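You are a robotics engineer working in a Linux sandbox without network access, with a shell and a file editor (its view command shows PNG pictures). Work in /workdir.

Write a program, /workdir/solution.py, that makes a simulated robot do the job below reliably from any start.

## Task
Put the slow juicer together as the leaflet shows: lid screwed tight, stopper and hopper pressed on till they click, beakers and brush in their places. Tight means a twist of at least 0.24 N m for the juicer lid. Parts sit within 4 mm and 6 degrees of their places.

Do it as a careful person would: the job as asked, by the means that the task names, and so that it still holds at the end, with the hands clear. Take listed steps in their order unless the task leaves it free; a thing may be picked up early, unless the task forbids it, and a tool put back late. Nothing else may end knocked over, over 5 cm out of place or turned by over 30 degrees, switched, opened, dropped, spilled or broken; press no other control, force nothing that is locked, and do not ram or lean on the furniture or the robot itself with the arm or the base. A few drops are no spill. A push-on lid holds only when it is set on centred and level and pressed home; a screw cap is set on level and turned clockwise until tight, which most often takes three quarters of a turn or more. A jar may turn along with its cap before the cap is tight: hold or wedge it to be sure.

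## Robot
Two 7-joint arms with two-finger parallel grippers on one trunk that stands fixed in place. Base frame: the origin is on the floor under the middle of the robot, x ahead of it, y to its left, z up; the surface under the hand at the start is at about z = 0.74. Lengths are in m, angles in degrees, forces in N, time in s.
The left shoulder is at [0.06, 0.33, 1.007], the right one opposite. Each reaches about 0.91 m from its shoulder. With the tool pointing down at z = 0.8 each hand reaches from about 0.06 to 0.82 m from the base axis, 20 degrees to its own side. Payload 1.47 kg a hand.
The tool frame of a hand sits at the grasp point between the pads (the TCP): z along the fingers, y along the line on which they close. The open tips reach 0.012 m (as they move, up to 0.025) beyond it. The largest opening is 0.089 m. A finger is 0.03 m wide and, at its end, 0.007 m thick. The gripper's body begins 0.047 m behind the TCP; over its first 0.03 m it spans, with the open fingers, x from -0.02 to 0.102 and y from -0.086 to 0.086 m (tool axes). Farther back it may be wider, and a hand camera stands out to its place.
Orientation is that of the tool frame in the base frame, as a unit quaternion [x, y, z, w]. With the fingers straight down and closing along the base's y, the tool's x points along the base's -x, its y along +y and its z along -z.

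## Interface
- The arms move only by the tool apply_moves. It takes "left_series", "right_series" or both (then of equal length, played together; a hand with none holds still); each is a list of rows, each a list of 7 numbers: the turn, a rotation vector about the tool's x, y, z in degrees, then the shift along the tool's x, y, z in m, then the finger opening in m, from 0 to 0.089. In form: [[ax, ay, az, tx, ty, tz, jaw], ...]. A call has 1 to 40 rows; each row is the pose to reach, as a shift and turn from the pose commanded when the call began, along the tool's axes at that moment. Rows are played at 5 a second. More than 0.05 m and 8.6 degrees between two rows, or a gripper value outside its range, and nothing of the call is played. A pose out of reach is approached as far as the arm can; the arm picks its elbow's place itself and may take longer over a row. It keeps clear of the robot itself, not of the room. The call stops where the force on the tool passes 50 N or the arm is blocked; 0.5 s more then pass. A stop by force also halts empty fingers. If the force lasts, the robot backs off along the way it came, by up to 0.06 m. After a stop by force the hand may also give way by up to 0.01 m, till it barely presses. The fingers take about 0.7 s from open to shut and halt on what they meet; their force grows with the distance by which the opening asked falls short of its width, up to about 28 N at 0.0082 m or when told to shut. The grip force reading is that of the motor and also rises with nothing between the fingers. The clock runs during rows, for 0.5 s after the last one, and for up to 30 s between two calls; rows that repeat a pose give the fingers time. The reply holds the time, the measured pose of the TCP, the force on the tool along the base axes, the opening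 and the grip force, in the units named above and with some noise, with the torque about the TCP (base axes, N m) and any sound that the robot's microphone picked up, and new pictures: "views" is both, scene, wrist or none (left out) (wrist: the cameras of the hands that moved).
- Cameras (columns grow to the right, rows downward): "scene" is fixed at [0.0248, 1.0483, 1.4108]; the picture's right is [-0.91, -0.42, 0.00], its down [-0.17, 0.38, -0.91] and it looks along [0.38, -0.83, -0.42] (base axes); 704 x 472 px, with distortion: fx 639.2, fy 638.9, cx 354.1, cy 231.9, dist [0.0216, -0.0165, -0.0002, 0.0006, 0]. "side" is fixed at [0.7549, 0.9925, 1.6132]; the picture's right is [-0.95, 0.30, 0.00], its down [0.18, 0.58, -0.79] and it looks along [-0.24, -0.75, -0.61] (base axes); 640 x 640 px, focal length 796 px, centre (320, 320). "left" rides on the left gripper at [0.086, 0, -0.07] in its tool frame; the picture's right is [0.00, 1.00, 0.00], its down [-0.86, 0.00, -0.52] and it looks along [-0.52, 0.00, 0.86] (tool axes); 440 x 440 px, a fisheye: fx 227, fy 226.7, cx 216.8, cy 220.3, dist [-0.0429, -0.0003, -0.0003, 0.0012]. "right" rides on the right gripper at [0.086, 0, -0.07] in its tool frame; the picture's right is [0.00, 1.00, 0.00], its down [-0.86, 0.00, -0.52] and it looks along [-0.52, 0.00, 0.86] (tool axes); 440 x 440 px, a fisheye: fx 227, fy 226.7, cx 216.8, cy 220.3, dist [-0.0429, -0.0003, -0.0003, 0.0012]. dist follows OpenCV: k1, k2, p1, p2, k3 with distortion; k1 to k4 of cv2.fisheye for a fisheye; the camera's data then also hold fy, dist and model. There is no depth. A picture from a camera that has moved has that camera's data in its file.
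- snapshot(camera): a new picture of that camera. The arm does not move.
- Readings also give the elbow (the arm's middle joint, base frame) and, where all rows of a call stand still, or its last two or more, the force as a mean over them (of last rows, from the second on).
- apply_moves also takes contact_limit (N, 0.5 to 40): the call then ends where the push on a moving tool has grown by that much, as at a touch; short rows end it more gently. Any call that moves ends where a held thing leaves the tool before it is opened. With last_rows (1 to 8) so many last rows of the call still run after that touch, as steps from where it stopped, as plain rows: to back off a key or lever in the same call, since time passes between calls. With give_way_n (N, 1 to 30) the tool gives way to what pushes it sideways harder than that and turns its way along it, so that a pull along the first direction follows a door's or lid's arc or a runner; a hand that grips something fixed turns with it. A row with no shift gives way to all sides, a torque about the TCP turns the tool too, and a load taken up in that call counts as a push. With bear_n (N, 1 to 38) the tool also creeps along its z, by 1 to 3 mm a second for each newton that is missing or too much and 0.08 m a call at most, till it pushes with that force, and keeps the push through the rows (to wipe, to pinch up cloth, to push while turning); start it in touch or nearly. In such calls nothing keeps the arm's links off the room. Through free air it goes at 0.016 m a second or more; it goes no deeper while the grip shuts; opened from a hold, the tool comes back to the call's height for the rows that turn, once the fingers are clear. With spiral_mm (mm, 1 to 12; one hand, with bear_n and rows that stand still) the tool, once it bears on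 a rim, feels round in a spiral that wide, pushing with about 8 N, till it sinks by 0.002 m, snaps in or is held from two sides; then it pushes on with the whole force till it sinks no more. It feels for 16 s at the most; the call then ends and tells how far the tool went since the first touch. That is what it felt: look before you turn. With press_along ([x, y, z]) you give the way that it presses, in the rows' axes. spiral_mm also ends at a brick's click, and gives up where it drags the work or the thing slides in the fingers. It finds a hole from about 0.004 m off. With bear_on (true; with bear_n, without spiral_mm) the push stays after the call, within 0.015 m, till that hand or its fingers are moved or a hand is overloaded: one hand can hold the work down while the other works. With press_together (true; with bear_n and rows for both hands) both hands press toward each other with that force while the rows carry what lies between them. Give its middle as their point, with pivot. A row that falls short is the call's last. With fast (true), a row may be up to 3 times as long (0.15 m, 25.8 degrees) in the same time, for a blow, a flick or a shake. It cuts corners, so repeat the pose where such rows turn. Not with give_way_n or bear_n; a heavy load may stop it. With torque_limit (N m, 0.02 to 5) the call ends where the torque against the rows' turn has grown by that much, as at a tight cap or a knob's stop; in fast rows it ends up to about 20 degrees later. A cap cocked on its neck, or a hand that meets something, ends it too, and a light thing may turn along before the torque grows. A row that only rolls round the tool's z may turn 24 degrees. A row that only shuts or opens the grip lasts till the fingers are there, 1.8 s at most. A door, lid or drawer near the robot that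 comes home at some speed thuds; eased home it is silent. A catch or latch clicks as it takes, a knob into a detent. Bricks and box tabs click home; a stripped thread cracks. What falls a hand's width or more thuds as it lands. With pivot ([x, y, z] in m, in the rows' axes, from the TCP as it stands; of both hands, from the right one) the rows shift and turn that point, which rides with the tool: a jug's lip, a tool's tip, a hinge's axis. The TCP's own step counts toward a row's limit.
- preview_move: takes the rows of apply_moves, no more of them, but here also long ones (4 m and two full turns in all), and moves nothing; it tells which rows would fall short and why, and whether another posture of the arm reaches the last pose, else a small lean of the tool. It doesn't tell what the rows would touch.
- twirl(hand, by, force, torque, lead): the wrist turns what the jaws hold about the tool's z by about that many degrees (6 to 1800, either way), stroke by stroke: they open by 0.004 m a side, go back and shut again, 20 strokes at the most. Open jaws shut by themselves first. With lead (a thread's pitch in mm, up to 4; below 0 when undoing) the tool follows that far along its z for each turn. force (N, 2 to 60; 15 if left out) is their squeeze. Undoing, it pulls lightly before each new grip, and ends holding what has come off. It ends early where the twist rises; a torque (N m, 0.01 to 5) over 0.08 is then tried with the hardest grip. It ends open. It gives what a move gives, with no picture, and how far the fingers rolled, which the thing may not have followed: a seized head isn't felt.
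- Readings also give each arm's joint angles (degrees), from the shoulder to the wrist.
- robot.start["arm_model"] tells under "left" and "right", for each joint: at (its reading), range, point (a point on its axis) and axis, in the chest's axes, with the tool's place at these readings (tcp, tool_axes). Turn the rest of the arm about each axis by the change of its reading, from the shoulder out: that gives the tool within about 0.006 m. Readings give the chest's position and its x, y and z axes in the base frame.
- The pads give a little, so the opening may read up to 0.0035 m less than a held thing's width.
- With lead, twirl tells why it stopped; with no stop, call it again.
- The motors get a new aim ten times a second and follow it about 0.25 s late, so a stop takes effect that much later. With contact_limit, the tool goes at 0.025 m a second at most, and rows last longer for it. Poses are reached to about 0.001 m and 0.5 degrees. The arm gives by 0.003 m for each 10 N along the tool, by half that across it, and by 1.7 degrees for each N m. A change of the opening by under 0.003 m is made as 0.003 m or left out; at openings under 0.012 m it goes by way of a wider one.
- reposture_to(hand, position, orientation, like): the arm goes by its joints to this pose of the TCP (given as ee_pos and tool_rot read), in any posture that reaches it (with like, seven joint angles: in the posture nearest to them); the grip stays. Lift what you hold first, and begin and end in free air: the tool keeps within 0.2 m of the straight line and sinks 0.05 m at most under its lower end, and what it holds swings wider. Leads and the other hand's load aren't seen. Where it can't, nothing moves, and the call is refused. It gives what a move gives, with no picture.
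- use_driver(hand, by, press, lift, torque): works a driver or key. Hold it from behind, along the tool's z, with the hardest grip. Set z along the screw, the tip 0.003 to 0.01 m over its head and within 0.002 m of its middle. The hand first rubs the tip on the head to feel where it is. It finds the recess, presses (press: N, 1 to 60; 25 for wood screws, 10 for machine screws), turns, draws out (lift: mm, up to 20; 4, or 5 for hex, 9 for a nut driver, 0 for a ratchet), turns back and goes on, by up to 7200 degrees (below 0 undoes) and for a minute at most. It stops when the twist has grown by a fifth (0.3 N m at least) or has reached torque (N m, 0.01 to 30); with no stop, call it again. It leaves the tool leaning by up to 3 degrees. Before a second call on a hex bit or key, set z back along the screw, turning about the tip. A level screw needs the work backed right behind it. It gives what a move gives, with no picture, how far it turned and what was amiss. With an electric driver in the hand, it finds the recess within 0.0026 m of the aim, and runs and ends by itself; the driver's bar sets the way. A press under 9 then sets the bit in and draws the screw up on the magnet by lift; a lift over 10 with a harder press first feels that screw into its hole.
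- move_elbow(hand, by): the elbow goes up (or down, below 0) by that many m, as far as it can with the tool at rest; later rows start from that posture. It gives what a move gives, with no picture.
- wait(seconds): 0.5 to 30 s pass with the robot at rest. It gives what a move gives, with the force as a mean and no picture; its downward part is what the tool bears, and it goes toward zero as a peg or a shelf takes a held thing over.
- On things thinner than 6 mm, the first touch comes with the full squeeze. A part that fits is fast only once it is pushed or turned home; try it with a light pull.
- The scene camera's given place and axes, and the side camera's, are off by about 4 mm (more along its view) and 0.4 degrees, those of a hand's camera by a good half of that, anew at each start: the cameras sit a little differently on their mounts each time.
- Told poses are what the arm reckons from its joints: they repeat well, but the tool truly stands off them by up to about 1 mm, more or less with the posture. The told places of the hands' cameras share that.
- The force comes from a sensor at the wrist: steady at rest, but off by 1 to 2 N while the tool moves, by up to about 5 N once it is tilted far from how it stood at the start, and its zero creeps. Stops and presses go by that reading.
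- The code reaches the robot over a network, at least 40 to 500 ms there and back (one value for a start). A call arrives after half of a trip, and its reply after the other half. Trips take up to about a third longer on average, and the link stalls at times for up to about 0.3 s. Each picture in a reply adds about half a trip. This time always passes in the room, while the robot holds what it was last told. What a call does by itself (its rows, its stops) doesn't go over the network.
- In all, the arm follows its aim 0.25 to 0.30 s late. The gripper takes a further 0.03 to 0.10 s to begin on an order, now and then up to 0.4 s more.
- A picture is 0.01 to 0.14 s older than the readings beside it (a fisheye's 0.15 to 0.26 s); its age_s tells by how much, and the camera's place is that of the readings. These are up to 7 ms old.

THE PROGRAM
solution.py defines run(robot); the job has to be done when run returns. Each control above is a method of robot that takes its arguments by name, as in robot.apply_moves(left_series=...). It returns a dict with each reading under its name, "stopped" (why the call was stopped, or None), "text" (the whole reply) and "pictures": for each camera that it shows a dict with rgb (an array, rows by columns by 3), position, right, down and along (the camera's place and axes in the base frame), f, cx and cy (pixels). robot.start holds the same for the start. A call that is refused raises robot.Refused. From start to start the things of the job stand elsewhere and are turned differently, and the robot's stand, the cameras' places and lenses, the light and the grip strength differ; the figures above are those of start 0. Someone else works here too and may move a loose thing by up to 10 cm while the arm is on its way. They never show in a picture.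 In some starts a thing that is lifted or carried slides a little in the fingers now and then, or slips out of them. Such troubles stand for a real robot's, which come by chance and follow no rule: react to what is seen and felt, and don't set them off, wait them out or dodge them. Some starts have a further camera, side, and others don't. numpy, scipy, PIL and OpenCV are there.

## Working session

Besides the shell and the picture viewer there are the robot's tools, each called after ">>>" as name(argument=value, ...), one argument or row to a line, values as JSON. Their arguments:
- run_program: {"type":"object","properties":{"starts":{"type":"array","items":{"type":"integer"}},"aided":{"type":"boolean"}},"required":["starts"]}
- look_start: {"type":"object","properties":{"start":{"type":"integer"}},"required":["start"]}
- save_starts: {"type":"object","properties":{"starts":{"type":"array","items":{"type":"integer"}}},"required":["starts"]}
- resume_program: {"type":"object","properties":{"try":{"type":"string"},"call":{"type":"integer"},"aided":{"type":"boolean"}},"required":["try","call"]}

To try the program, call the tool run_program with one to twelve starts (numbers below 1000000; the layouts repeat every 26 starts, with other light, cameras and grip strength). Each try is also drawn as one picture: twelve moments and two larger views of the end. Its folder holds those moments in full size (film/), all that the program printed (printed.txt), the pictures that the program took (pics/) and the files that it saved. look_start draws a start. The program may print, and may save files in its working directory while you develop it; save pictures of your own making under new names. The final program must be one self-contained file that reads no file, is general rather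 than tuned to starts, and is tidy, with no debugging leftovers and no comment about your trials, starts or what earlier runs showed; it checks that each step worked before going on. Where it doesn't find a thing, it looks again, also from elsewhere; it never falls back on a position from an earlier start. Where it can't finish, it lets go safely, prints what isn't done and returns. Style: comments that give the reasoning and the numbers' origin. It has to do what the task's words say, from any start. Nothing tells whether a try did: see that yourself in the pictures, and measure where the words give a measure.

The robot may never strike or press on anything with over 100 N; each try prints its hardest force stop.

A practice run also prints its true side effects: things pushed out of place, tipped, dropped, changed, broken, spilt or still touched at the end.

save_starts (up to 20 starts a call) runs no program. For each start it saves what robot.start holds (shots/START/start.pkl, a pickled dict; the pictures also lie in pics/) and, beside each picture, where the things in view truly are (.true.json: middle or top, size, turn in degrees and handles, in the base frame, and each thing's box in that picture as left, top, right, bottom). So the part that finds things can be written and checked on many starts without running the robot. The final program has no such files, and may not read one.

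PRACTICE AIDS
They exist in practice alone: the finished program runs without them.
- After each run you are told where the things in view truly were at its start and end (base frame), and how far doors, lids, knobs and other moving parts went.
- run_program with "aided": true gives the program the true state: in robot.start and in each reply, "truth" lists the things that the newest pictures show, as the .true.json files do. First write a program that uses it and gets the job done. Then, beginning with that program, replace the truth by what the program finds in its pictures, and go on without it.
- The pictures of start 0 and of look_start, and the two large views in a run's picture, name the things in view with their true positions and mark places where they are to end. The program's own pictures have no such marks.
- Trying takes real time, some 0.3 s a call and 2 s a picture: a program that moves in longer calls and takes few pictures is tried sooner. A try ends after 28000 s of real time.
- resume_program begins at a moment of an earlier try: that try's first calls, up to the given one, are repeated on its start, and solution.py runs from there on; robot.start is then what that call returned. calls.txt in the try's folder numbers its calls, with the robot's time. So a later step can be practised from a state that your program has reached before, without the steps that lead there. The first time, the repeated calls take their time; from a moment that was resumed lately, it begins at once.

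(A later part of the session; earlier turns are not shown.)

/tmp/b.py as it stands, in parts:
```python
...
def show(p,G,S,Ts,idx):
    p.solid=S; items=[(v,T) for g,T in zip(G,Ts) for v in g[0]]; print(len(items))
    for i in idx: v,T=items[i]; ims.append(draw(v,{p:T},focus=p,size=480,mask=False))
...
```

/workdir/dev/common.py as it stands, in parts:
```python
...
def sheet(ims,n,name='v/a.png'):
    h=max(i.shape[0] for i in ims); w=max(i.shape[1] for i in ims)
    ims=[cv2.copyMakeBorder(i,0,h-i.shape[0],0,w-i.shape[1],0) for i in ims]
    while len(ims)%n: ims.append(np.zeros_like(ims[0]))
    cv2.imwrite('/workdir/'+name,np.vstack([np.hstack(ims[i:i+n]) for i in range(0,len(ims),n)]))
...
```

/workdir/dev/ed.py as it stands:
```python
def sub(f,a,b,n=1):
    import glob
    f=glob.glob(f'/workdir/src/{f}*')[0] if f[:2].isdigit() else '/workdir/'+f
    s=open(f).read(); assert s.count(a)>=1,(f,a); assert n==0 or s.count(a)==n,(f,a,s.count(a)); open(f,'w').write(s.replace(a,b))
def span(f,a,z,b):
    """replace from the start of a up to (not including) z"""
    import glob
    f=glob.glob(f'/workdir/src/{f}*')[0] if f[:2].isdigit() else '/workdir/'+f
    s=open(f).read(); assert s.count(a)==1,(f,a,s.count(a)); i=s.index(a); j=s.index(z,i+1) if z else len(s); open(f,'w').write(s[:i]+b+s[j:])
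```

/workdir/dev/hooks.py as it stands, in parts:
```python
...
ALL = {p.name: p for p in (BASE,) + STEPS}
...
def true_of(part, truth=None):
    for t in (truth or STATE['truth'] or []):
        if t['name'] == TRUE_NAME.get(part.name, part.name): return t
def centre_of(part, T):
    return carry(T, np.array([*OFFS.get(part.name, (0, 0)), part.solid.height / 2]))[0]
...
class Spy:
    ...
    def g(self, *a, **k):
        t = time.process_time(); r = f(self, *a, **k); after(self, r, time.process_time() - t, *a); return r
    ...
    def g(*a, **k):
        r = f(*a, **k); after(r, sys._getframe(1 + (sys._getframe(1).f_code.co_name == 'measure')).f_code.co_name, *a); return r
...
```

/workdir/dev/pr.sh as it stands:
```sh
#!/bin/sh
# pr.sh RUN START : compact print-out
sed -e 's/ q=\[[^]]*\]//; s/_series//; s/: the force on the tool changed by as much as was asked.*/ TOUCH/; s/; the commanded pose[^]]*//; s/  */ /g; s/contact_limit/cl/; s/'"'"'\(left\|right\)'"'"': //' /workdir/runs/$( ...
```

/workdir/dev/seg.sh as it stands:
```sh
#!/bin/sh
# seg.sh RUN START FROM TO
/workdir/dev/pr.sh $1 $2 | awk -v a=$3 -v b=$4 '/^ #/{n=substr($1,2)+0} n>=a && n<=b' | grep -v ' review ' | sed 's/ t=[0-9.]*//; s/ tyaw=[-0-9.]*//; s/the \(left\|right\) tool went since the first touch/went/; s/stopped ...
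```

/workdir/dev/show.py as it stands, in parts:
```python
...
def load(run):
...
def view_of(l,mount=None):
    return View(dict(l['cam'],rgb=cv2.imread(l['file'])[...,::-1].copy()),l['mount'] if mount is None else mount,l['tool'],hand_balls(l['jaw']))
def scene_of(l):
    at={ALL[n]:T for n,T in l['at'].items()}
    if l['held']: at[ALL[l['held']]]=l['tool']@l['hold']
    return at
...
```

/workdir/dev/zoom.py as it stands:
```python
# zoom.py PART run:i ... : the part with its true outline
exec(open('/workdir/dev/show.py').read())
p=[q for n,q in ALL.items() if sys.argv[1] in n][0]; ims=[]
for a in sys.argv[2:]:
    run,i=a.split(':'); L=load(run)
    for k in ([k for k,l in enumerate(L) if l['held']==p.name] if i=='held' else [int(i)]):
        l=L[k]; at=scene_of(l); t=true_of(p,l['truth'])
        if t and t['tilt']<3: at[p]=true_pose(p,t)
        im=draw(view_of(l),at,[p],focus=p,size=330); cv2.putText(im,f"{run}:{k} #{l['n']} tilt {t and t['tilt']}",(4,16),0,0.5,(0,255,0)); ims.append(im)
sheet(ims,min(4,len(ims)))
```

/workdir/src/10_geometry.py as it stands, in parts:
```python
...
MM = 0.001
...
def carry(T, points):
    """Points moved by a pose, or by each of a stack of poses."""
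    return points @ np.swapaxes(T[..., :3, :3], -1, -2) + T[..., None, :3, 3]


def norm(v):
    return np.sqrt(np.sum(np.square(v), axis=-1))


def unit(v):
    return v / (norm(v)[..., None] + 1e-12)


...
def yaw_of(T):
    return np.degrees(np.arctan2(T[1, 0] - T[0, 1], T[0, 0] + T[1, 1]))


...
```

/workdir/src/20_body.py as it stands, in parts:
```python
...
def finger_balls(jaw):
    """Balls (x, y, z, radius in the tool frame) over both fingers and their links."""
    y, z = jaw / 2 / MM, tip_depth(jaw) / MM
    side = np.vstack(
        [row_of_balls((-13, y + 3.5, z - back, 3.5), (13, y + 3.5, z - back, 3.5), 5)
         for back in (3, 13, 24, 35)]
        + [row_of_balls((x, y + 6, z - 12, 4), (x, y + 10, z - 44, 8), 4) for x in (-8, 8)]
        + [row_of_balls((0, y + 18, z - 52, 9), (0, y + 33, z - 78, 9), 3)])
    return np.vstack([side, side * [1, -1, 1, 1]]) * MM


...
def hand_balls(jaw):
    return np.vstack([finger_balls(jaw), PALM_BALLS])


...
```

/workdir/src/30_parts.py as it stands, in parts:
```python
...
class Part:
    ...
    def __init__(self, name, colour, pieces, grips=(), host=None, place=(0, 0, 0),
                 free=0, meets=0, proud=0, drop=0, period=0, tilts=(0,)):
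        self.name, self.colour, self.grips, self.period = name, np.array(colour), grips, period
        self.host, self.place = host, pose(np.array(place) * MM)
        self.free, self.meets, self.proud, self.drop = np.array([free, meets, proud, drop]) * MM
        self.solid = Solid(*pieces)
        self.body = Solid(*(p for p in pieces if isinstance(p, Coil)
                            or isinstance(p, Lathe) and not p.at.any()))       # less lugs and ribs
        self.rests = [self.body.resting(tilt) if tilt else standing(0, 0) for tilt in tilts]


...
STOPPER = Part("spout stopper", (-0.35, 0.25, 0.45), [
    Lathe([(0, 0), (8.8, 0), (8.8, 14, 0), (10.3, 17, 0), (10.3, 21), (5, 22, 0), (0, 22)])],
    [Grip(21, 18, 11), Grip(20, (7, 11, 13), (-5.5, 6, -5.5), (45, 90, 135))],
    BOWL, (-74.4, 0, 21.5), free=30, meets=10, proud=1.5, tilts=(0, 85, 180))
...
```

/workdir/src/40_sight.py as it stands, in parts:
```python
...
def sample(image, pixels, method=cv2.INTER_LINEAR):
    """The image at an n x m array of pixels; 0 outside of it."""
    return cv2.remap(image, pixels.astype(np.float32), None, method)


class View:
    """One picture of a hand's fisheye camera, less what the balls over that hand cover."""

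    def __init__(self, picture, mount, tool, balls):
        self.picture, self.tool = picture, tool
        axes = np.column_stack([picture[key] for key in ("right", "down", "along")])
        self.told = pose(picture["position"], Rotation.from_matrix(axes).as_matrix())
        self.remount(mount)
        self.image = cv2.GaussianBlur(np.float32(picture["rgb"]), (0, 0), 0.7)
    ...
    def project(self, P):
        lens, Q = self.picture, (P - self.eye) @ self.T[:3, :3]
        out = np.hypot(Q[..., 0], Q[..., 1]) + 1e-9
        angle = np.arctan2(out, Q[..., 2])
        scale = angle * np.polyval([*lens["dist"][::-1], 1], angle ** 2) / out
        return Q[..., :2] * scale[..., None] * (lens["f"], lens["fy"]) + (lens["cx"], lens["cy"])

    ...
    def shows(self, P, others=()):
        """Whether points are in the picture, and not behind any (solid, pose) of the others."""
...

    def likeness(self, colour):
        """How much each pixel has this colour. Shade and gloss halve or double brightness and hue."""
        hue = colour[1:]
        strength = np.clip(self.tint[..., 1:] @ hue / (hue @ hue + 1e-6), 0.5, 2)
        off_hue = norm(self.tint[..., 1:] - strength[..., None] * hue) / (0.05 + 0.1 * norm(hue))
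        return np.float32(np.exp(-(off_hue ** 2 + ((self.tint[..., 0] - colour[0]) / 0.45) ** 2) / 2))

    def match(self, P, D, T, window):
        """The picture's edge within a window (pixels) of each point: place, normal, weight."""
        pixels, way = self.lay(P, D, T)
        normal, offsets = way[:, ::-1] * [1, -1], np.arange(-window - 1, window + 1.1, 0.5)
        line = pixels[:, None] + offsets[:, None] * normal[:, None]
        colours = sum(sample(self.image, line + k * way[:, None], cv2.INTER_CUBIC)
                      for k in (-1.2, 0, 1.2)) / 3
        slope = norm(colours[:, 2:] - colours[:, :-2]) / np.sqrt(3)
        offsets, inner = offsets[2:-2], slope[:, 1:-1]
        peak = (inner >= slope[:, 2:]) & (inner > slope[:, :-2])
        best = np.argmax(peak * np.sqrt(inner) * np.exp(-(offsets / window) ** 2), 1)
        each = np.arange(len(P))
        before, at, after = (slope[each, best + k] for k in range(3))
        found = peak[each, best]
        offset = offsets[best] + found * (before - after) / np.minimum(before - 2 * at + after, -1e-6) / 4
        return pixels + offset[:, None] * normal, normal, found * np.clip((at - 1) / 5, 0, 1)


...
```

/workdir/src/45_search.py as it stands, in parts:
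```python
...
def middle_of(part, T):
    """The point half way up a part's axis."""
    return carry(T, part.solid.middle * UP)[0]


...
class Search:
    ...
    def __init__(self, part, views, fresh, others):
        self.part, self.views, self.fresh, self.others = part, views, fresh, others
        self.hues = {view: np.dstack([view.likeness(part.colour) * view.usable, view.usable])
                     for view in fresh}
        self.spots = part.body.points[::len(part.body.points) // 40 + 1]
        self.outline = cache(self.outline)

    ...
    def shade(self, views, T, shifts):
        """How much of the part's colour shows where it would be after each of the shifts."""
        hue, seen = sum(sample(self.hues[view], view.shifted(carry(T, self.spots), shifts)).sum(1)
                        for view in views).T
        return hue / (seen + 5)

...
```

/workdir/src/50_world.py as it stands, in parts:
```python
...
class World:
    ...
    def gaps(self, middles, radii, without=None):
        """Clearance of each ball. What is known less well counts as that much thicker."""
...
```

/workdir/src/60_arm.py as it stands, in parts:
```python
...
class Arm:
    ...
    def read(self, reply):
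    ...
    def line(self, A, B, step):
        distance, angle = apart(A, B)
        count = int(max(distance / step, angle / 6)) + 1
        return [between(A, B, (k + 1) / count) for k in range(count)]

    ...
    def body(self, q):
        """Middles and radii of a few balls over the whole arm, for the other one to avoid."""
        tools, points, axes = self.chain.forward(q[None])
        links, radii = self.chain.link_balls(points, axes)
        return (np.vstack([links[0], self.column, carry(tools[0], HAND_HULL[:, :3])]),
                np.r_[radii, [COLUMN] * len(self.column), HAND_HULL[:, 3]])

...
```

```bash
cd /workdir; export OMP_NUM_THREADS=1; dev/seg.sh 21 7 106 178 | grep -v -E 'repos|UNSURE' | sed 's/M=\[[^]]*\] //' | cut -c1-175; python - <<'E'
import pickle
L=pickle.load(open('/workdir/runs/021_start7/log.pkl','rb')); print([(i,l['n']) for i,l in enumerate(L) if 106<l['n']<180])
E
```

```text
 #106 apply l p=[608.7 15. 952.3] F=[0.1, 0.2, -0.5] w=24.8 {4} 
 #107 wait l p=[608.6 14.7 951.8] F=[-0.3, 0.3, -0.3] w=24.8 {} 
 sight_seated juicing bowl s=0.70 n=503 c=[593.9 -29.7 876.1] yaw=-88.5 tilt=0.1 | err=[-1.1 -2.7 0.1] ttilt=0 d=1.1
 in_place juicing bowl True off=[ 0.6 -0.8 0.1] tilt=0.1 yaw=0.1
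 in_place juicing bowl True off=[ 0.6 -0.8 0.1] tilt=0.1 yaw=0.1
 in_place juicing bowl True off=[ 0.6 -0.8 0.1] tilt=0.1 yaw=0.1
PLAN spout stopper cost=5.7 right grip=0 pitch=15 0.4s
 #110 apply r p=[ 299.6 -329.9 1047.1] F=[-0.4, -0.4, 0.1] w=40.9 {1} 
 #113 wait r p=[722. -56.8 882. ] F=[0.3, 0.2, 0.1] w=40.9 {} 
 confirm spout stopper s=0.84 n=32 c=[726.5 -42.1 750.5] yaw=0.0 tilt=0.0 | err=[ 0.5 -1.1 -0.5] ttilt=0
 #115 apply r p=[722.5 -56.7 815.1] F=[0.3, -0.3, 0.3] w=40.9 {4, 'cl': 6} 
 #116 wait r p=[722.4 -56.7 815. ] F=[0.3, -0.1, 0.3] w=40.9 {} 
 confirm spout stopper s=0.73 n=46 c=[726.8 -41.9 750.5] yaw=0.0 tilt=0.0 | err=[ 0.8 -0.9 -0.5] ttilt=0
 #118 apply r p=[723.8 -55.4 802.4] F=[-0.5, -2.6, -0.9] w=40.9 {4, 'cl': 6} ["stop3 TOUCH
 #119 apply r p=[720.7 -64.6 847.4] F=[-0.2, -0.2, 0.0] w=40.9 {3} 
Setback: the fingers met something
PLAN spout stopper cost=5.4 right grip=0 pitch=15 0.5s
 #120 apply r p=[720.5 -65.5 883.4] F=[0.0, -0.1, -0.3] w=40.9 {2} 
 #122 wait r p=[722.5 -56.6 882.1] F=[0.1, -0.2, 0.0] w=40.9 {} 
 confirm spout stopper s=0.82 n=32 c=[726. -42.2 750.5] yaw=0.0 tilt=0.0 | err=[ 0. -1.2 -0.5] ttilt=0
 #124 apply r p=[721.9 -56.9 814.3] F=[0.3, 0.2, 0.0] w=40.9 {4, 'cl': 6} 
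 #125 wait r p=[722.1 -56.9 815.1] F=[0.6, 0.3, 0.1] w=40.9 {} 
 confirm spout stopper s=0.78 n=46 c=[726.3 -41.9 750.5] yaw=0.0 tilt=0.0 | err=[ 0.3 -0.9 -0.5] ttilt=0
 #127 apply r p=[723.9 -54.7 800.5] F=[1.2, -1.9, 0.3] w=40.9 {4, 'cl': 6} ["stop3 TOUCH
 #128 apply r p=[720.4 -65. 843.9] F=[0.4, -0.3, 0.0] w=40.9 {3} 
Setback: the fingers met something
PLAN spout stopper cost=6.6 right grip=0 pitch=15 0.4s
 #129 apply r p=[720.4 -64.6 883.6] F=[0.4, -0.1, -0.2] w=40.9 {2} 
 #131 wait r p=[725.7 -57.1 882. ] F=[0.5, 0.1, 0.1] w=40.9 {} 
 confirm spout stopper s=0.71 n=44 c=[726.3 -41.3 750.5] yaw=0.0 tilt=0.0 | err=[ 0.3 -0.3 -0.5] ttilt=0
 #133 apply r p=[726.3 -57.1 814.6] F=[0.2, -0.6, 0.3] w=40.9 {4, 'cl': 6} 
 #134 wait r p=[726.3 -56.8 815.4] F=[0.2, -0.6, 0.4] w=40.9 {} 
 confirm spout stopper s=0.83 n=60 c=[726.4 -40.7 750.5] yaw=0.0 tilt=0.0 | err=[ 0.4 0.3 -0.5] ttilt=0
 #136 apply r p=[726.7 -44.1 771.8] F=[0.3, -0.4, 0.5] w=40.9 {4, 'cl': 6} 
 #137 apply r p=[726.6 -44.1 771.6] F=[0.2, -0.4, 0.5] w=20.0 {1} 
 #138 apply r p=[726.6 -44.3 807.2] F=[0.3, -0.2, 0.2] w=20.0 {6} 
 #139 apply r p=[582.2 39.6 929.3] F=[0.1, -0.1, -0.1] w=20.0 {25} 
 #140 wait r p=[582.4 39.6 929.3] F=[0.0, 0.2, 0.0] w=20.0 {} 
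 swung spout stopper s=0.66 n=27 c=[582.5 43. 908.1] yaw=1.5 tilt=0.2 | err=[ 0.5 1. -0.9] ttilt=0 d=0.4
 confirm juicing bowl s=0.66 n=443 c=[594.9 -27.6 876. ] yaw=-91.6 tilt=0.0 | err=[-0.1 -0.6 0. ] ttilt=0
 #142 apply r p=[587.5 42.3 929.5] F=[0.2, -0.2, 0.1] w=20.0 {23} 
 #143 wait r p=[587.5 42.3 929.5] F=[0.2, -0.2, 0.2] w=20.0 {} 
 swung spout stopper s=0.69 n=28 c=[587.9 45.7 908.5] yaw=-1.4 tilt=0.3 | err=[-0.1 0.7 -0.5] ttilt=0 d=0.3
 confirm juicing bowl s=0.67 n=439 c=[595. -28.2 876. ] yaw=-95.4 tilt=0.0 | err=[ 0. -1.2 0. ] ttilt=0
 #145 apply r p=[592. 42.4 929.3] F=[-0.1, -0.2, 0.0] w=20.0 {23} 
 #146 wait r p=[592. 42.4 929.3] F=[0.0, -0.4, 0.0] w=20.0 {} 
 swung spout stopper s=0.64 n=31 c=[592.6 45.6 908.2] yaw=-5.5 tilt=0.4 | err=[ 0.6 0.6 -0.8] ttilt=0 d=0.3
 confirm juicing bowl s=0.67 n=435 c=[595. -28.1 876. ] yaw=-94.3 tilt=0.0 | err=[-0. -1.1 0. ] ttilt=0
 #148 apply r p=[590.5 42.5 921.7] F=[0.3, 0.0, 0.2] w=20.0 {1} 
 #149 apply r p=[590.7 42.3 915.9] F=[0.6, -0.3, 0.3] w=20.0 {1, 'cl': 4} 
 #150 apply r p=[590.5 43.3 907.7] F=[0.1, -0.6, 1.3] w=20.0 {11, 'cl': 4} ["stop8 TOUCH
 #151 wait r p=[591. 42.3 907.7] F=[0.0, -0.3, 0.5] w=20.0 {} 
 swung spout stopper s=0.80 n=18 c=[591.4 42.2 891. ] yaw=-4.4 tilt=27.9 | err=[ 0.4 -2.8 4. ] ttilt=0 d=5.4
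 swung spout stopper s=0.96 n=19 c=[591.5 43.2 889.6] yaw=-4.4 tilt=36.4 | err=[ 0.5 -1.8 2.6] ttilt=0 d=2.0
 #153 apply r p=[591.1 42.5 907.7] F=[1.0, 0.1, 3.5] w=20.0 {5, 'bear_n': 4} 
 #154 apply r p=[596.4 38.5 901.4] F=[-0.4, -0.5, 1.5] w=20.0 {5, 'bear_n': 6, 'spiral_mm': 4} ['went: [0.0053, -0.004, -0.0064]', 'stop5: it sank and bears again, or is held 
 #155 apply r p=[596.4 38.4 901.2] F=[0.2, 0.0, 0.1] w=40.9 {1} ['heard: thud']
 #156 apply r p=[596.5 27.1 945.4] F=[0.0, -0.1, -0.1] w=40.9 {4} 
 #157 wait r p=[596.4 27.4 944.9] F=[0.1, -0.2, 0.0] w=40.9 {} 
 #159 apply r p=[596.4 27.4 944.9] F=[0.2, -0.1, 0.1] w=88.7 {1} 
 #161 wait r p=[590.9 5.2 989.2] F=[0.3, -0.1, -0.1] w=88.7 {} 
 #165 apply l p=[ 300. 330.2 1046.7] F=[0.1, 0.2, -0.2] w=88.7 {1} 
 #167 wait l p=[666. 175.3 989. ] F=[-0.2, 0.6, -0.1] w=88.7 {} 
 sight_seated spout stopper s=0.30 n=27 c=[581.9 48.2 861.3] yaw=-4.3 tilt=4.9 | err=[-103.1 5.2 111.3] ttilt=85 d=19.5
 in_place spout stopper False off=[ -9.1 3. -17.2] tilt=4.9 yaw=90.0
Setback: the spout stopper is not in its place
PLAN spout stopper cost=7.3 left grip=1 pitch=45 0.3s
 #169 apply l p=[666. 175.3 989. ] F=[-0.2, 0.6, -0.3] w=40.3 {1} 
 #173 wait l p=[538. 82.5 909.2] F=[-0.7, 0.8, 0.3] w=40.3 {} 
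 confirm spout stopper s=0.62 n=41 c=[578.7 46. 861.3] yaw=-4.3 tilt=4.9 | err=[-106.3 3. 111.3] ttilt=85
 #175 apply l p=[560.5 59.7 878.2] F=[-0.4, 1.4, 1.0] w=40.3 {4, 'cl': 6} 
 #176 apply l p=[560.2 67.7 882.5] F=[-8.2, 10.5, 11.2] w=0.0 {1} 
 #177 apply l p=[560.2 68.4 883.4] F=[-0.5, 1.0, 0.7] w=40.0 {1} 
 #178 apply l p=[534.6 80.7 908.8] F=[-0.5, 1.0, 0.6] w=40.0 {4} 
Setback: the fingers missed the spout stopper
PLAN spout stopper none 1.9s
Setback: no hand can get at the spout stopper
[(21, 108), (22, 114), (23, 117), (24, 123), (25, 126), (26, 132), (27, 135), (28, 141), (29, 144), (30, 147), (31, 152), (32, 158), (33, 162), (34, 168), (35, 174)]
```

```bash
cd /workdir; export OMP_NUM_THREADS=1; python dev/show.py 21.7 21 28 29; cat > /tmp/a.py <<'E'
exec(open('/workdir/dev/show.py').read())
L=load('21.7'); l=L[23]; w=World(); w.at={ALL[n]:T for n,T in l['at'].items()}; w.fitted={ALL[n] for n in l['fitted']}; w.wall,w.leaflet=l['wall'],l['leaflet']
T=l['tool'].copy(); T[:3,3]=[.7238,-.0554,.8015]; print(T.round(2).tolist())
b=hand_balls(0.041); P=carry(T,b[:,:3]); g=w.gaps(P,b[:,3],STOPPER)
for i in np.argsort(g)[:5]: print(b[i]*1e3,P[i]*1e3,g[i]*1e3)
print(l['leaflet'][:3,3]*1e3, yaw_of(l['leaflet'])); print(L[27]['tool'].round(2).tolist())
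E
python /tmp/a.py; dev/seg.sh 21 7 118 118; dev/seg.sh 21 7 127 127;  grep '#118 ' runs/021_start7/printed.txt | cut -c1-250
```

```text
[[0.25, 0.97, 0.07, 0.72], [0.93, -0.26, 0.25, -0.06], [0.26, 0.0, -0.97, 0.8], [0.0, 0.0, 0.0, 1.0]]
[  0.  -53.5 -54.2   9. ] [668.3 -55.  853.7] 5.383082153030131
[  0. -27. -80.  31.] [692.  -68.3 878.7] 10.741457848473136
[  0.  -46.  -41.2   9. ] [676.5 -53.7 841.1] 12.639774845731377
[ 12. -41. -57.  12.] [683.2 -47.7 859.5] 14.09201152977376
[-12. -41. -57.  12.] [677.2 -70.1 853.3] 19.42557388613749
[820.9 -34.4 740. ] -0.05327729970448265
[[0.0, -1.0, 0.0, 0.73], [-0.97, 0.0, 0.26, -0.06], [-0.26, -0.0, -0.97, 0.82], [0.0, 0.0, 0.0, 1.0]]
 #118 apply r p=[723.8 -55.4 802.4] F=[-0.5, -2.6, -0.9] M=[0.1, -0.09, 0.18] w=40.9 {4, 'cl': 6} ["stop3 TOUCH
 #127 apply r p=[723.9 -54.7 800.5] F=[1.2, -1.9, 0.3] M=[0.11, 0.11, 0.12] w=40.9 {4, 'cl': 6} ["stop3 TOUCH
    #118 t=221.5 apply r p=[723.8 -55.4 802.4] F=[-0.5, -2.6, -0.9] M=[0.1, -0.09, 0.18] w=40.9 q=[24, 55, -9, 64, 24, 54, -68] {'right_series': 4, 'contact_limit': 6} ["stopped in row 3 (right hand): the force on the tool changed by as much as was a
```

View /workdir/v/a.png

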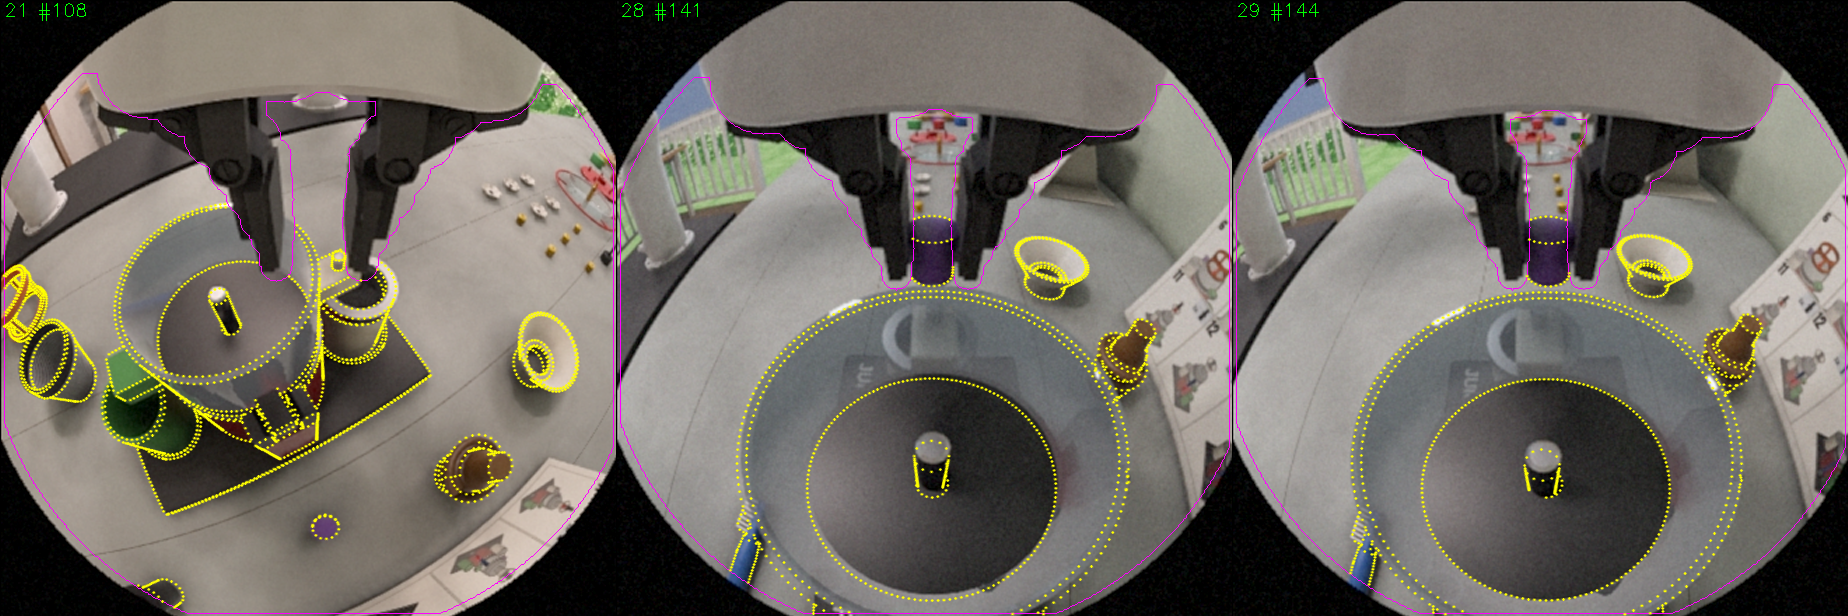

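```bash
cd /workdir; export OMP_NUM_THREADS=1; cat > /tmp/a.py <<'E'
exec(open('/workdir/dev/show.py').read())
L=load('21.11')+load('21.9'); ims=[]
for jaw in (0,0.02,0.041,0.062,0.089):
    l=min([l for l in L if l['file'] and l['mount'].any() and not l['held']],key=lambda l:abs(l['jaw']-jaw)); v=view_of(l)
    k=3; ys=np.arange(0,100,1/k); zs=np.arange(-90,30,1/k); Y,Z=np.meshgrid(ys,zs)
    P=np.stack([0*Y+5,Y,Z],-1)*MM; px=v.project(P@l['tool'][:3,:3].T+l['tool'][:3,3])
    im=sample(v.picture['rgb'],px,cv2.INTER_CUBIC)[...,::-1]; im=(255*(im/255.)**0.55).astype(np.uint8).copy()
    for x,y,z,r in hand_balls(l['jaw'])/MM:
        if abs(x)<13: cv2.circle(im,(int(y*k),int((z+90)*k)),int(r*k),(0,255,255),1)
    for g in range(0,100,20): cv2.line(im,(g*k,0),(g*k,8),(0,255,0)); cv2.line(im,(0,(g+10)*k),(8,(g+10)*k),(0,255,0))
    cv2.putText(im,f"{l['jaw']*1e3:.0f}",(250,350),0,0.6,(0,255,0)); ims.append(im)
sheet(ims,5)
E
python /tmp/a.py
```

```text
(no output)
```

View /workdir/v/a.png

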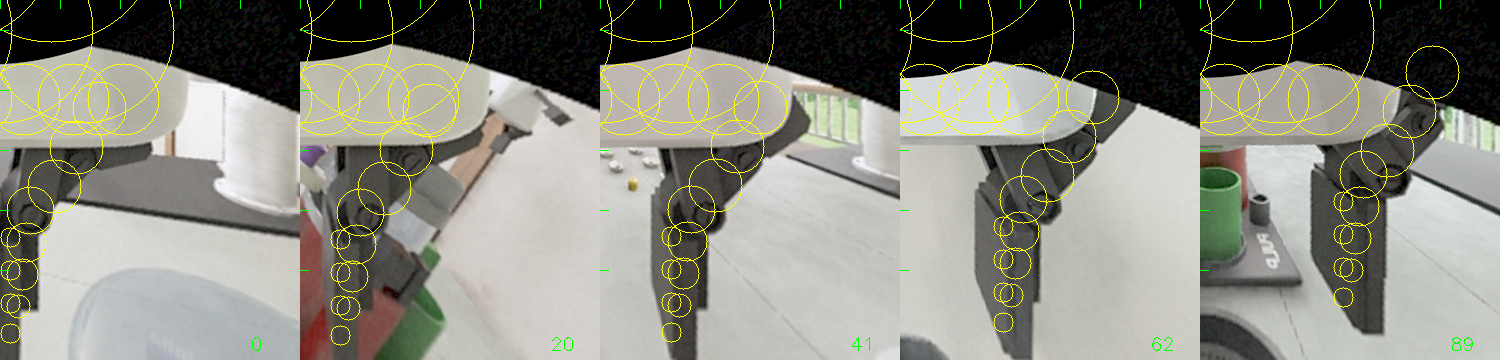

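```bash
cd /workdir; export OMP_NUM_THREADS=1; python - <<'E'
exec(open('dev/ed.py').read())
sub('20',"(0, y + 33, z - 78, 9), 3)])","(0, 0.85 * y + 42, z - 70 - y / 10, 9), 4)])")
span('40',"    def likeness(self, colour):","    def match(","""    def shade(self, part, T, others):
        \"\"\"The likeness to a part's colour at each spot of it that should show.\"\"\"
        P = carry(T, part.spots)
        return likeness(sample(self.tint, self.project(P)[None])[0], part.colour)[self.shows(P, others)]

""")
sub('40',"class View:","""def likeness(tint, colour):
    \"\"\"How much each tint is like a colour. Shade and gloss halve or double brightness and hue.\"\"\"
    hue = colour[1:]
    strength = np.clip(tint[..., 1:] @ hue / (hue @ hue + 1e-6), 0.5, 2)
    off_hue = norm(tint[..., 1:] - strength[..., None] * hue) / (0.05 + 0.1 * norm(hue))
    return np.float32(np.exp(-(off_hue ** 2 + ((tint[..., 0] - colour[0]) / 0.45) ** 2) / 2))


class View:""")
sub('45',"view.likeness(part.colour)","likeness(view.tint, part.colour)")
sub('45',"        self.spots = part.body.points[::len(part.body.points) // 40 + 1]\n","")
sub('45',"self.spots","self.part.spots")
sub('30',"        self.rests = [","        self.spots = self.body.points[::len(self.body.points) // 40 + 1]\n        self.rests = [")
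E
cat > /tmp/a.py <<'E'
exec(open('/workdir/dev/show.py').read())
from collections import defaultdict
R=defaultdict(list)
for run in '19.1 19.2 20.3 20.4 20.5 20.6 21.7 21.8 21.9 21.10 21.11 21.12'.split():
    L=load(run)
    for i,l in enumerate(L):
        if not l['file'] or not l['mount'].any(): continue
        at=scene_of(l); v=view_of(l)
        for p,T in at.items():
            t=true_of(p,l['truth']); d=middle_of(p,T)-v.eye
            if t and norm(centre_of(p,T)-t['centre'])<0.004 and norm(d)<0.26 and unit(d)@v.T[:3,2]>0.85:
                s=v.shade(p,T,[(o.solid,U) for o,U in at.items() if o is not p])
                if len(s)>3: R[p.name,'held' if l['held']==p.name else 'seat' if p.name in l['fitted'] else 'table'].append((s.mean(),f'{run}:{i}',len(s)))
for k in sorted(R):
    a=sorted(R[k]); print(k,len(a),np.percentile([x[0] for x in a],[0,5,50]).round(2).tolist(),a[0][1:])
E
python /tmp/a.py
```

```text
('auger', 'held') 12 [0.27, 0.3, 0.5] ('21.10:35', 27)
('auger', 'seat') 5 [0.0, 0.0, 0.01] ('19.1:46', 13)
('auger', 'table') 38 [0.0, 0.17, 0.61] ('21.7:27', 33)
('base', 'seat') 160 [0.0, 0.08, 0.31] ('20.5:9', 8)
('cleaning brush', 'held') 15 [0.1, 0.12, 0.2] ('21.12:59', 10)
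('cleaning brush', 'seat') 5 [0.01, 0.05, 0.21] ('20.4:61', 13)
('cleaning brush', 'table') 44 [0.04, 0.29, 0.59] ('20.5:82', 13)
('foam sieve', 'held') 12 [0.26, 0.26, 0.35] ('21.11:17', 27)
('foam sieve', 'seat') 68 [0.21, 0.29, 0.43] ('21.8:60', 28)
('foam sieve', 'table') 27 [0.38, 0.4, 0.47] ('20.5:15', 31)
('food pusher', 'held') 17 [0.16, 0.18, 0.34] ('21.8:53', 36)
('food pusher', 'table') 34 [0.25, 0.31, 0.46] ('21.12:12', 39)
('juice beaker', 'held') 12 [0.11, 0.21, 0.39] ('19.1:9', 29)
('juice beaker', 'seat') 73 [0.05, 0.08, 0.44] ('20.3:66', 8)
('juice beaker', 'table') 24 [0.24, 0.32, 0.5] ('20.4:10', 29)
('juicer hopper', 'held') 12 [0.67, 0.7, 0.82] ('21.8:48', 24)
('juicer hopper', 'seat') 68 [0.39, 0.48, 0.79] ('20.5:72', 18)
('juicer hopper', 'table') 38 [0.0, 0.6, 0.8] ('20.4:49', 33)
('juicer lid', 'held') 15 [0.4, 0.42, 0.56] ('19.1:45', 30)
('juicer lid', 'seat') 88 [0.17, 0.2, 0.48] ('21.9:48', 11)
('juicer lid', 'table') 24 [0.41, 0.43, 0.58] ('19.2:52', 34)
('juicing bowl', 'held') 13 [0.52, 0.55, 0.63] ('19.1:20', 30)
('juicing bowl', 'seat') 157 [0.0, 0.2, 0.5] ('20.4:61', 14)
('juicing bowl', 'table') 37 [0.55, 0.55, 0.63] ('19.1:18', 37)
('pulp beaker', 'held') 12 [0.34, 0.37, 0.52] ('21.12:16', 30)
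('pulp beaker', 'seat') 40 [0.07, 0.19, 0.52] ('20.4:61', 21)
('pulp beaker', 'table') 25 [0.33, 0.34, 0.46] ('21.7:11', 33)
('spout stopper', 'held') 18 [0.24, 0.26, 0.33] ('19.1:25', 14)
('spout stopper', 'seat') 61 [0.22, 0.45, 0.64] ('20.6:33', 12)
('spout stopper', 'table') 48 [0.0, 0.11, 0.74] ('21.7:27', 33)
('strainer cone', 'held') 12 [0.24, 0.27, 0.35] ('20.4:38', 34)
('strainer cone', 'seat') 26 [0.03, 0.04, 0.19] ('20.3:47', 21)
('strainer cone', 'table') 14 [0.28, 0.31, 0.47] ('20.4:37', 36)
('wiper frame', 'held') 13 [0.32, 0.33, 0.36] ('19.1:29', 35)
('wiper frame', 'seat') 48 [0.26, 0.28, 0.47] ('19.2:47', 9)
('wiper frame', 'table') 12 [0.41, 0.43, 0.52] ('21.12:31', 39)
```

```bash
cd /workdir; export OMP_NUM_THREADS=1; (dev/seg.sh 21 10 302 316; dev/seg.sh 21 12 324 340) | grep -v -E 'repos|UNSURE|wait' | sed 's/M=\[[^]]*\] //' | cut -c1-155; python dev/zoom.py brush 21.10:held 21.12:held 21.11:held 21.9:held 21.8:held
```

```text
 #303 apply l p=[509.6 -84.2 869.2] F=[0.6, 0.6, -0.9] w=16.0 {23} 
 swung cleaning brush s=0.50 n=166 c=[532.4 -83.1 855.8] yaw=-2.1 tilt=2.1 | err=[ 1.4 -4.1 1.8] ttilt=4 d=0.9
 confirm base s=0.68 n=575 c=[592.8 -30.2 814.5] yaw=-90.3 tilt=0.0 | err=[ 2.8 -0.2 -0.5] ttilt=0
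 #306 apply l p=[509.4 -83.4 861.8] F=[0.6, 0.8, -0.7] w=16.0 {1} 
 #307 apply l p=[509.2 -83.9 857.6] F=[0.8, 0.7, -0.7] w=16.0 {1, 'cl': 4} 
 #308 apply l p=[509.2 -83.5 847. ] F=[0.5, 0.6, -0.8] w=16.0 {21, 'cl': 4} ["stop8 TOUCH
 swung cleaning brush s=0.34 n=159 c=[536.1 -81.1 834.3] yaw=4.5 tilt=47.8 | err=[ 5.1 -3.1 2.3] ttilt=6 d=15.0
 swung cleaning brush s=0.40 n=173 c=[532.6 -80.7 830.8] yaw=3.4 tilt=17.8 | err=[ 1.6 -2.7 -1.2] ttilt=6 d=22.8
 swung cleaning brush s=0.41 n=140 c=[533.1 -80.6 832.4] yaw=1.2 tilt=16.6 | err=[ 2.1 -2.6 0.4] ttilt=6 d=5.1
 swung cleaning brush s=0.32 n=162 c=[530.1 -80.9 837.4] yaw=-0.5 tilt=11.2 | err=[-0.9 -2.9 5.4] ttilt=6 d=9.0
 swung cleaning brush s=0.38 n=155 c=[527.7 -82.7 834.5] yaw=-4.2 tilt=39.6 | err=[-3.3 -4.7 2.5] ttilt=6 d=10.5
 #311 apply l p=[509.5 -83.6 837.5] F=[0.7, 0.7, -0.9] w=16.0 {5, 'bear_n': 4} 
 #312 apply l p=[505.3 -85.4 822.8] F=[0.8, 0.4, -0.3] w=16.0 {5, 'bear_n': 6, 'spiral_mm': 4} ['went: [-0.004, -0.0015, -0.0039]', 'stop5: it sank and bea
 #313 apply l p=[505.4 -85.4 822.7] F=[0.6, 0.7, -0.7] w=35.7 {1} 
 #314 apply l p=[473.2 -84.1 853.6] F=[0.8, 0.6, -1.0] w=35.7 {4} 
 sight_seated cleaning brush s=0.62 n=140 c=[531.2 -79.5 808.1] yaw=-0.6 tilt=4.2 | err=[4.2 0.5 0.1] ttilt=5 d=1.4
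 in_place cleaning brush True off=[-1.1 2.9 0.3] tilt=4.2 yaw=89.7
 in_place cleaning brush True off=[-1.1 2.9 0.3] tilt=4.2 yaw=89.7
 in_place cleaning brush True off=[-1.1 2.9 0.3] tilt=4.2 yaw=89.7
 swung cleaning brush s=0.47 n=161 c=[543.5 -83. 856.1] yaw=2.5 tilt=1.7 | err=[ 0.5 -2. 1.1] ttilt=4 d=0.9
 confirm base s=0.68 n=565 c=[600.5 -25.7 814.5] yaw=-86.6 tilt=0.0 | err=[ 1.5 2.3 -0.5] ttilt=0
 #326 apply l p=[521.1 -84.4 861. ] F=[0.3, 0.2, 0.5] w=16.1 {1} 
 #327 apply l p=[521.3 -84.2 857.1] F=[-0.1, 0.4, 0.2] w=16.1 {1, 'cl': 4} 
 #328 apply l p=[521. -84.9 826.4] F=[0.0, -0.2, -0.3] w=16.1 {21, 'cl': 4} ["stop18 TOUCH
 swung cleaning brush s=0.36 n=139 c=[540.8 -81.6 819. ] yaw=8.1 tilt=48.7 | err=[-1.2 -1.6 7. ] ttilt=6 d=9.8
 swung cleaning brush s=0.40 n=117 c=[540.2 -80.7 816.9] yaw=7.6 tilt=26.3 | err=[-1.8 -0.7 4.9] ttilt=6 d=13.0
 swung cleaning brush s=0.34 n=135 c=[532.5 -84.2 802.4] yaw=-4.0 tilt=71.5 | err=[-9.5 -4.2 -9.6] ttilt=6 d=17.7
 #331 apply l p=[521.1 -85.1 825.9] F=[-2.2, 0.6, 3.7] w=16.1 {5, 'bear_n': 4} 
 #332 apply l p=[517.5 -86.4 821.6] F=[0.7, -0.2, 1.0] w=16.1 {5, 'bear_n': 6, 'spiral_mm': 4} ['went: [-0.0036, -0.0012, -0.0044]', 'stop5: it sank and be
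 #333 apply l p=[517.6 -86.3 821.6] F=[0.6, 0.4, 0.7] w=35.5 {1} 
 #334 apply l p=[483.9 -87. 851.8] F=[0.0, 0.2, 0.4] w=35.5 {4} 
 sight_seated cleaning brush s=0.58 n=149 c=[538. -78. 808.3] yaw=3.6 tilt=11.1 | err=[-2. 2. 0.3] ttilt=6 d=4.7
 in_place cleaning brush False off=[-5.4 3.6 0.6] tilt=11.1 yaw=90.2
 #337 apply l p=[483.7 -86.8 887. ] F=[0.4, 0.0, 0.5] w=35.5 {2} 
```

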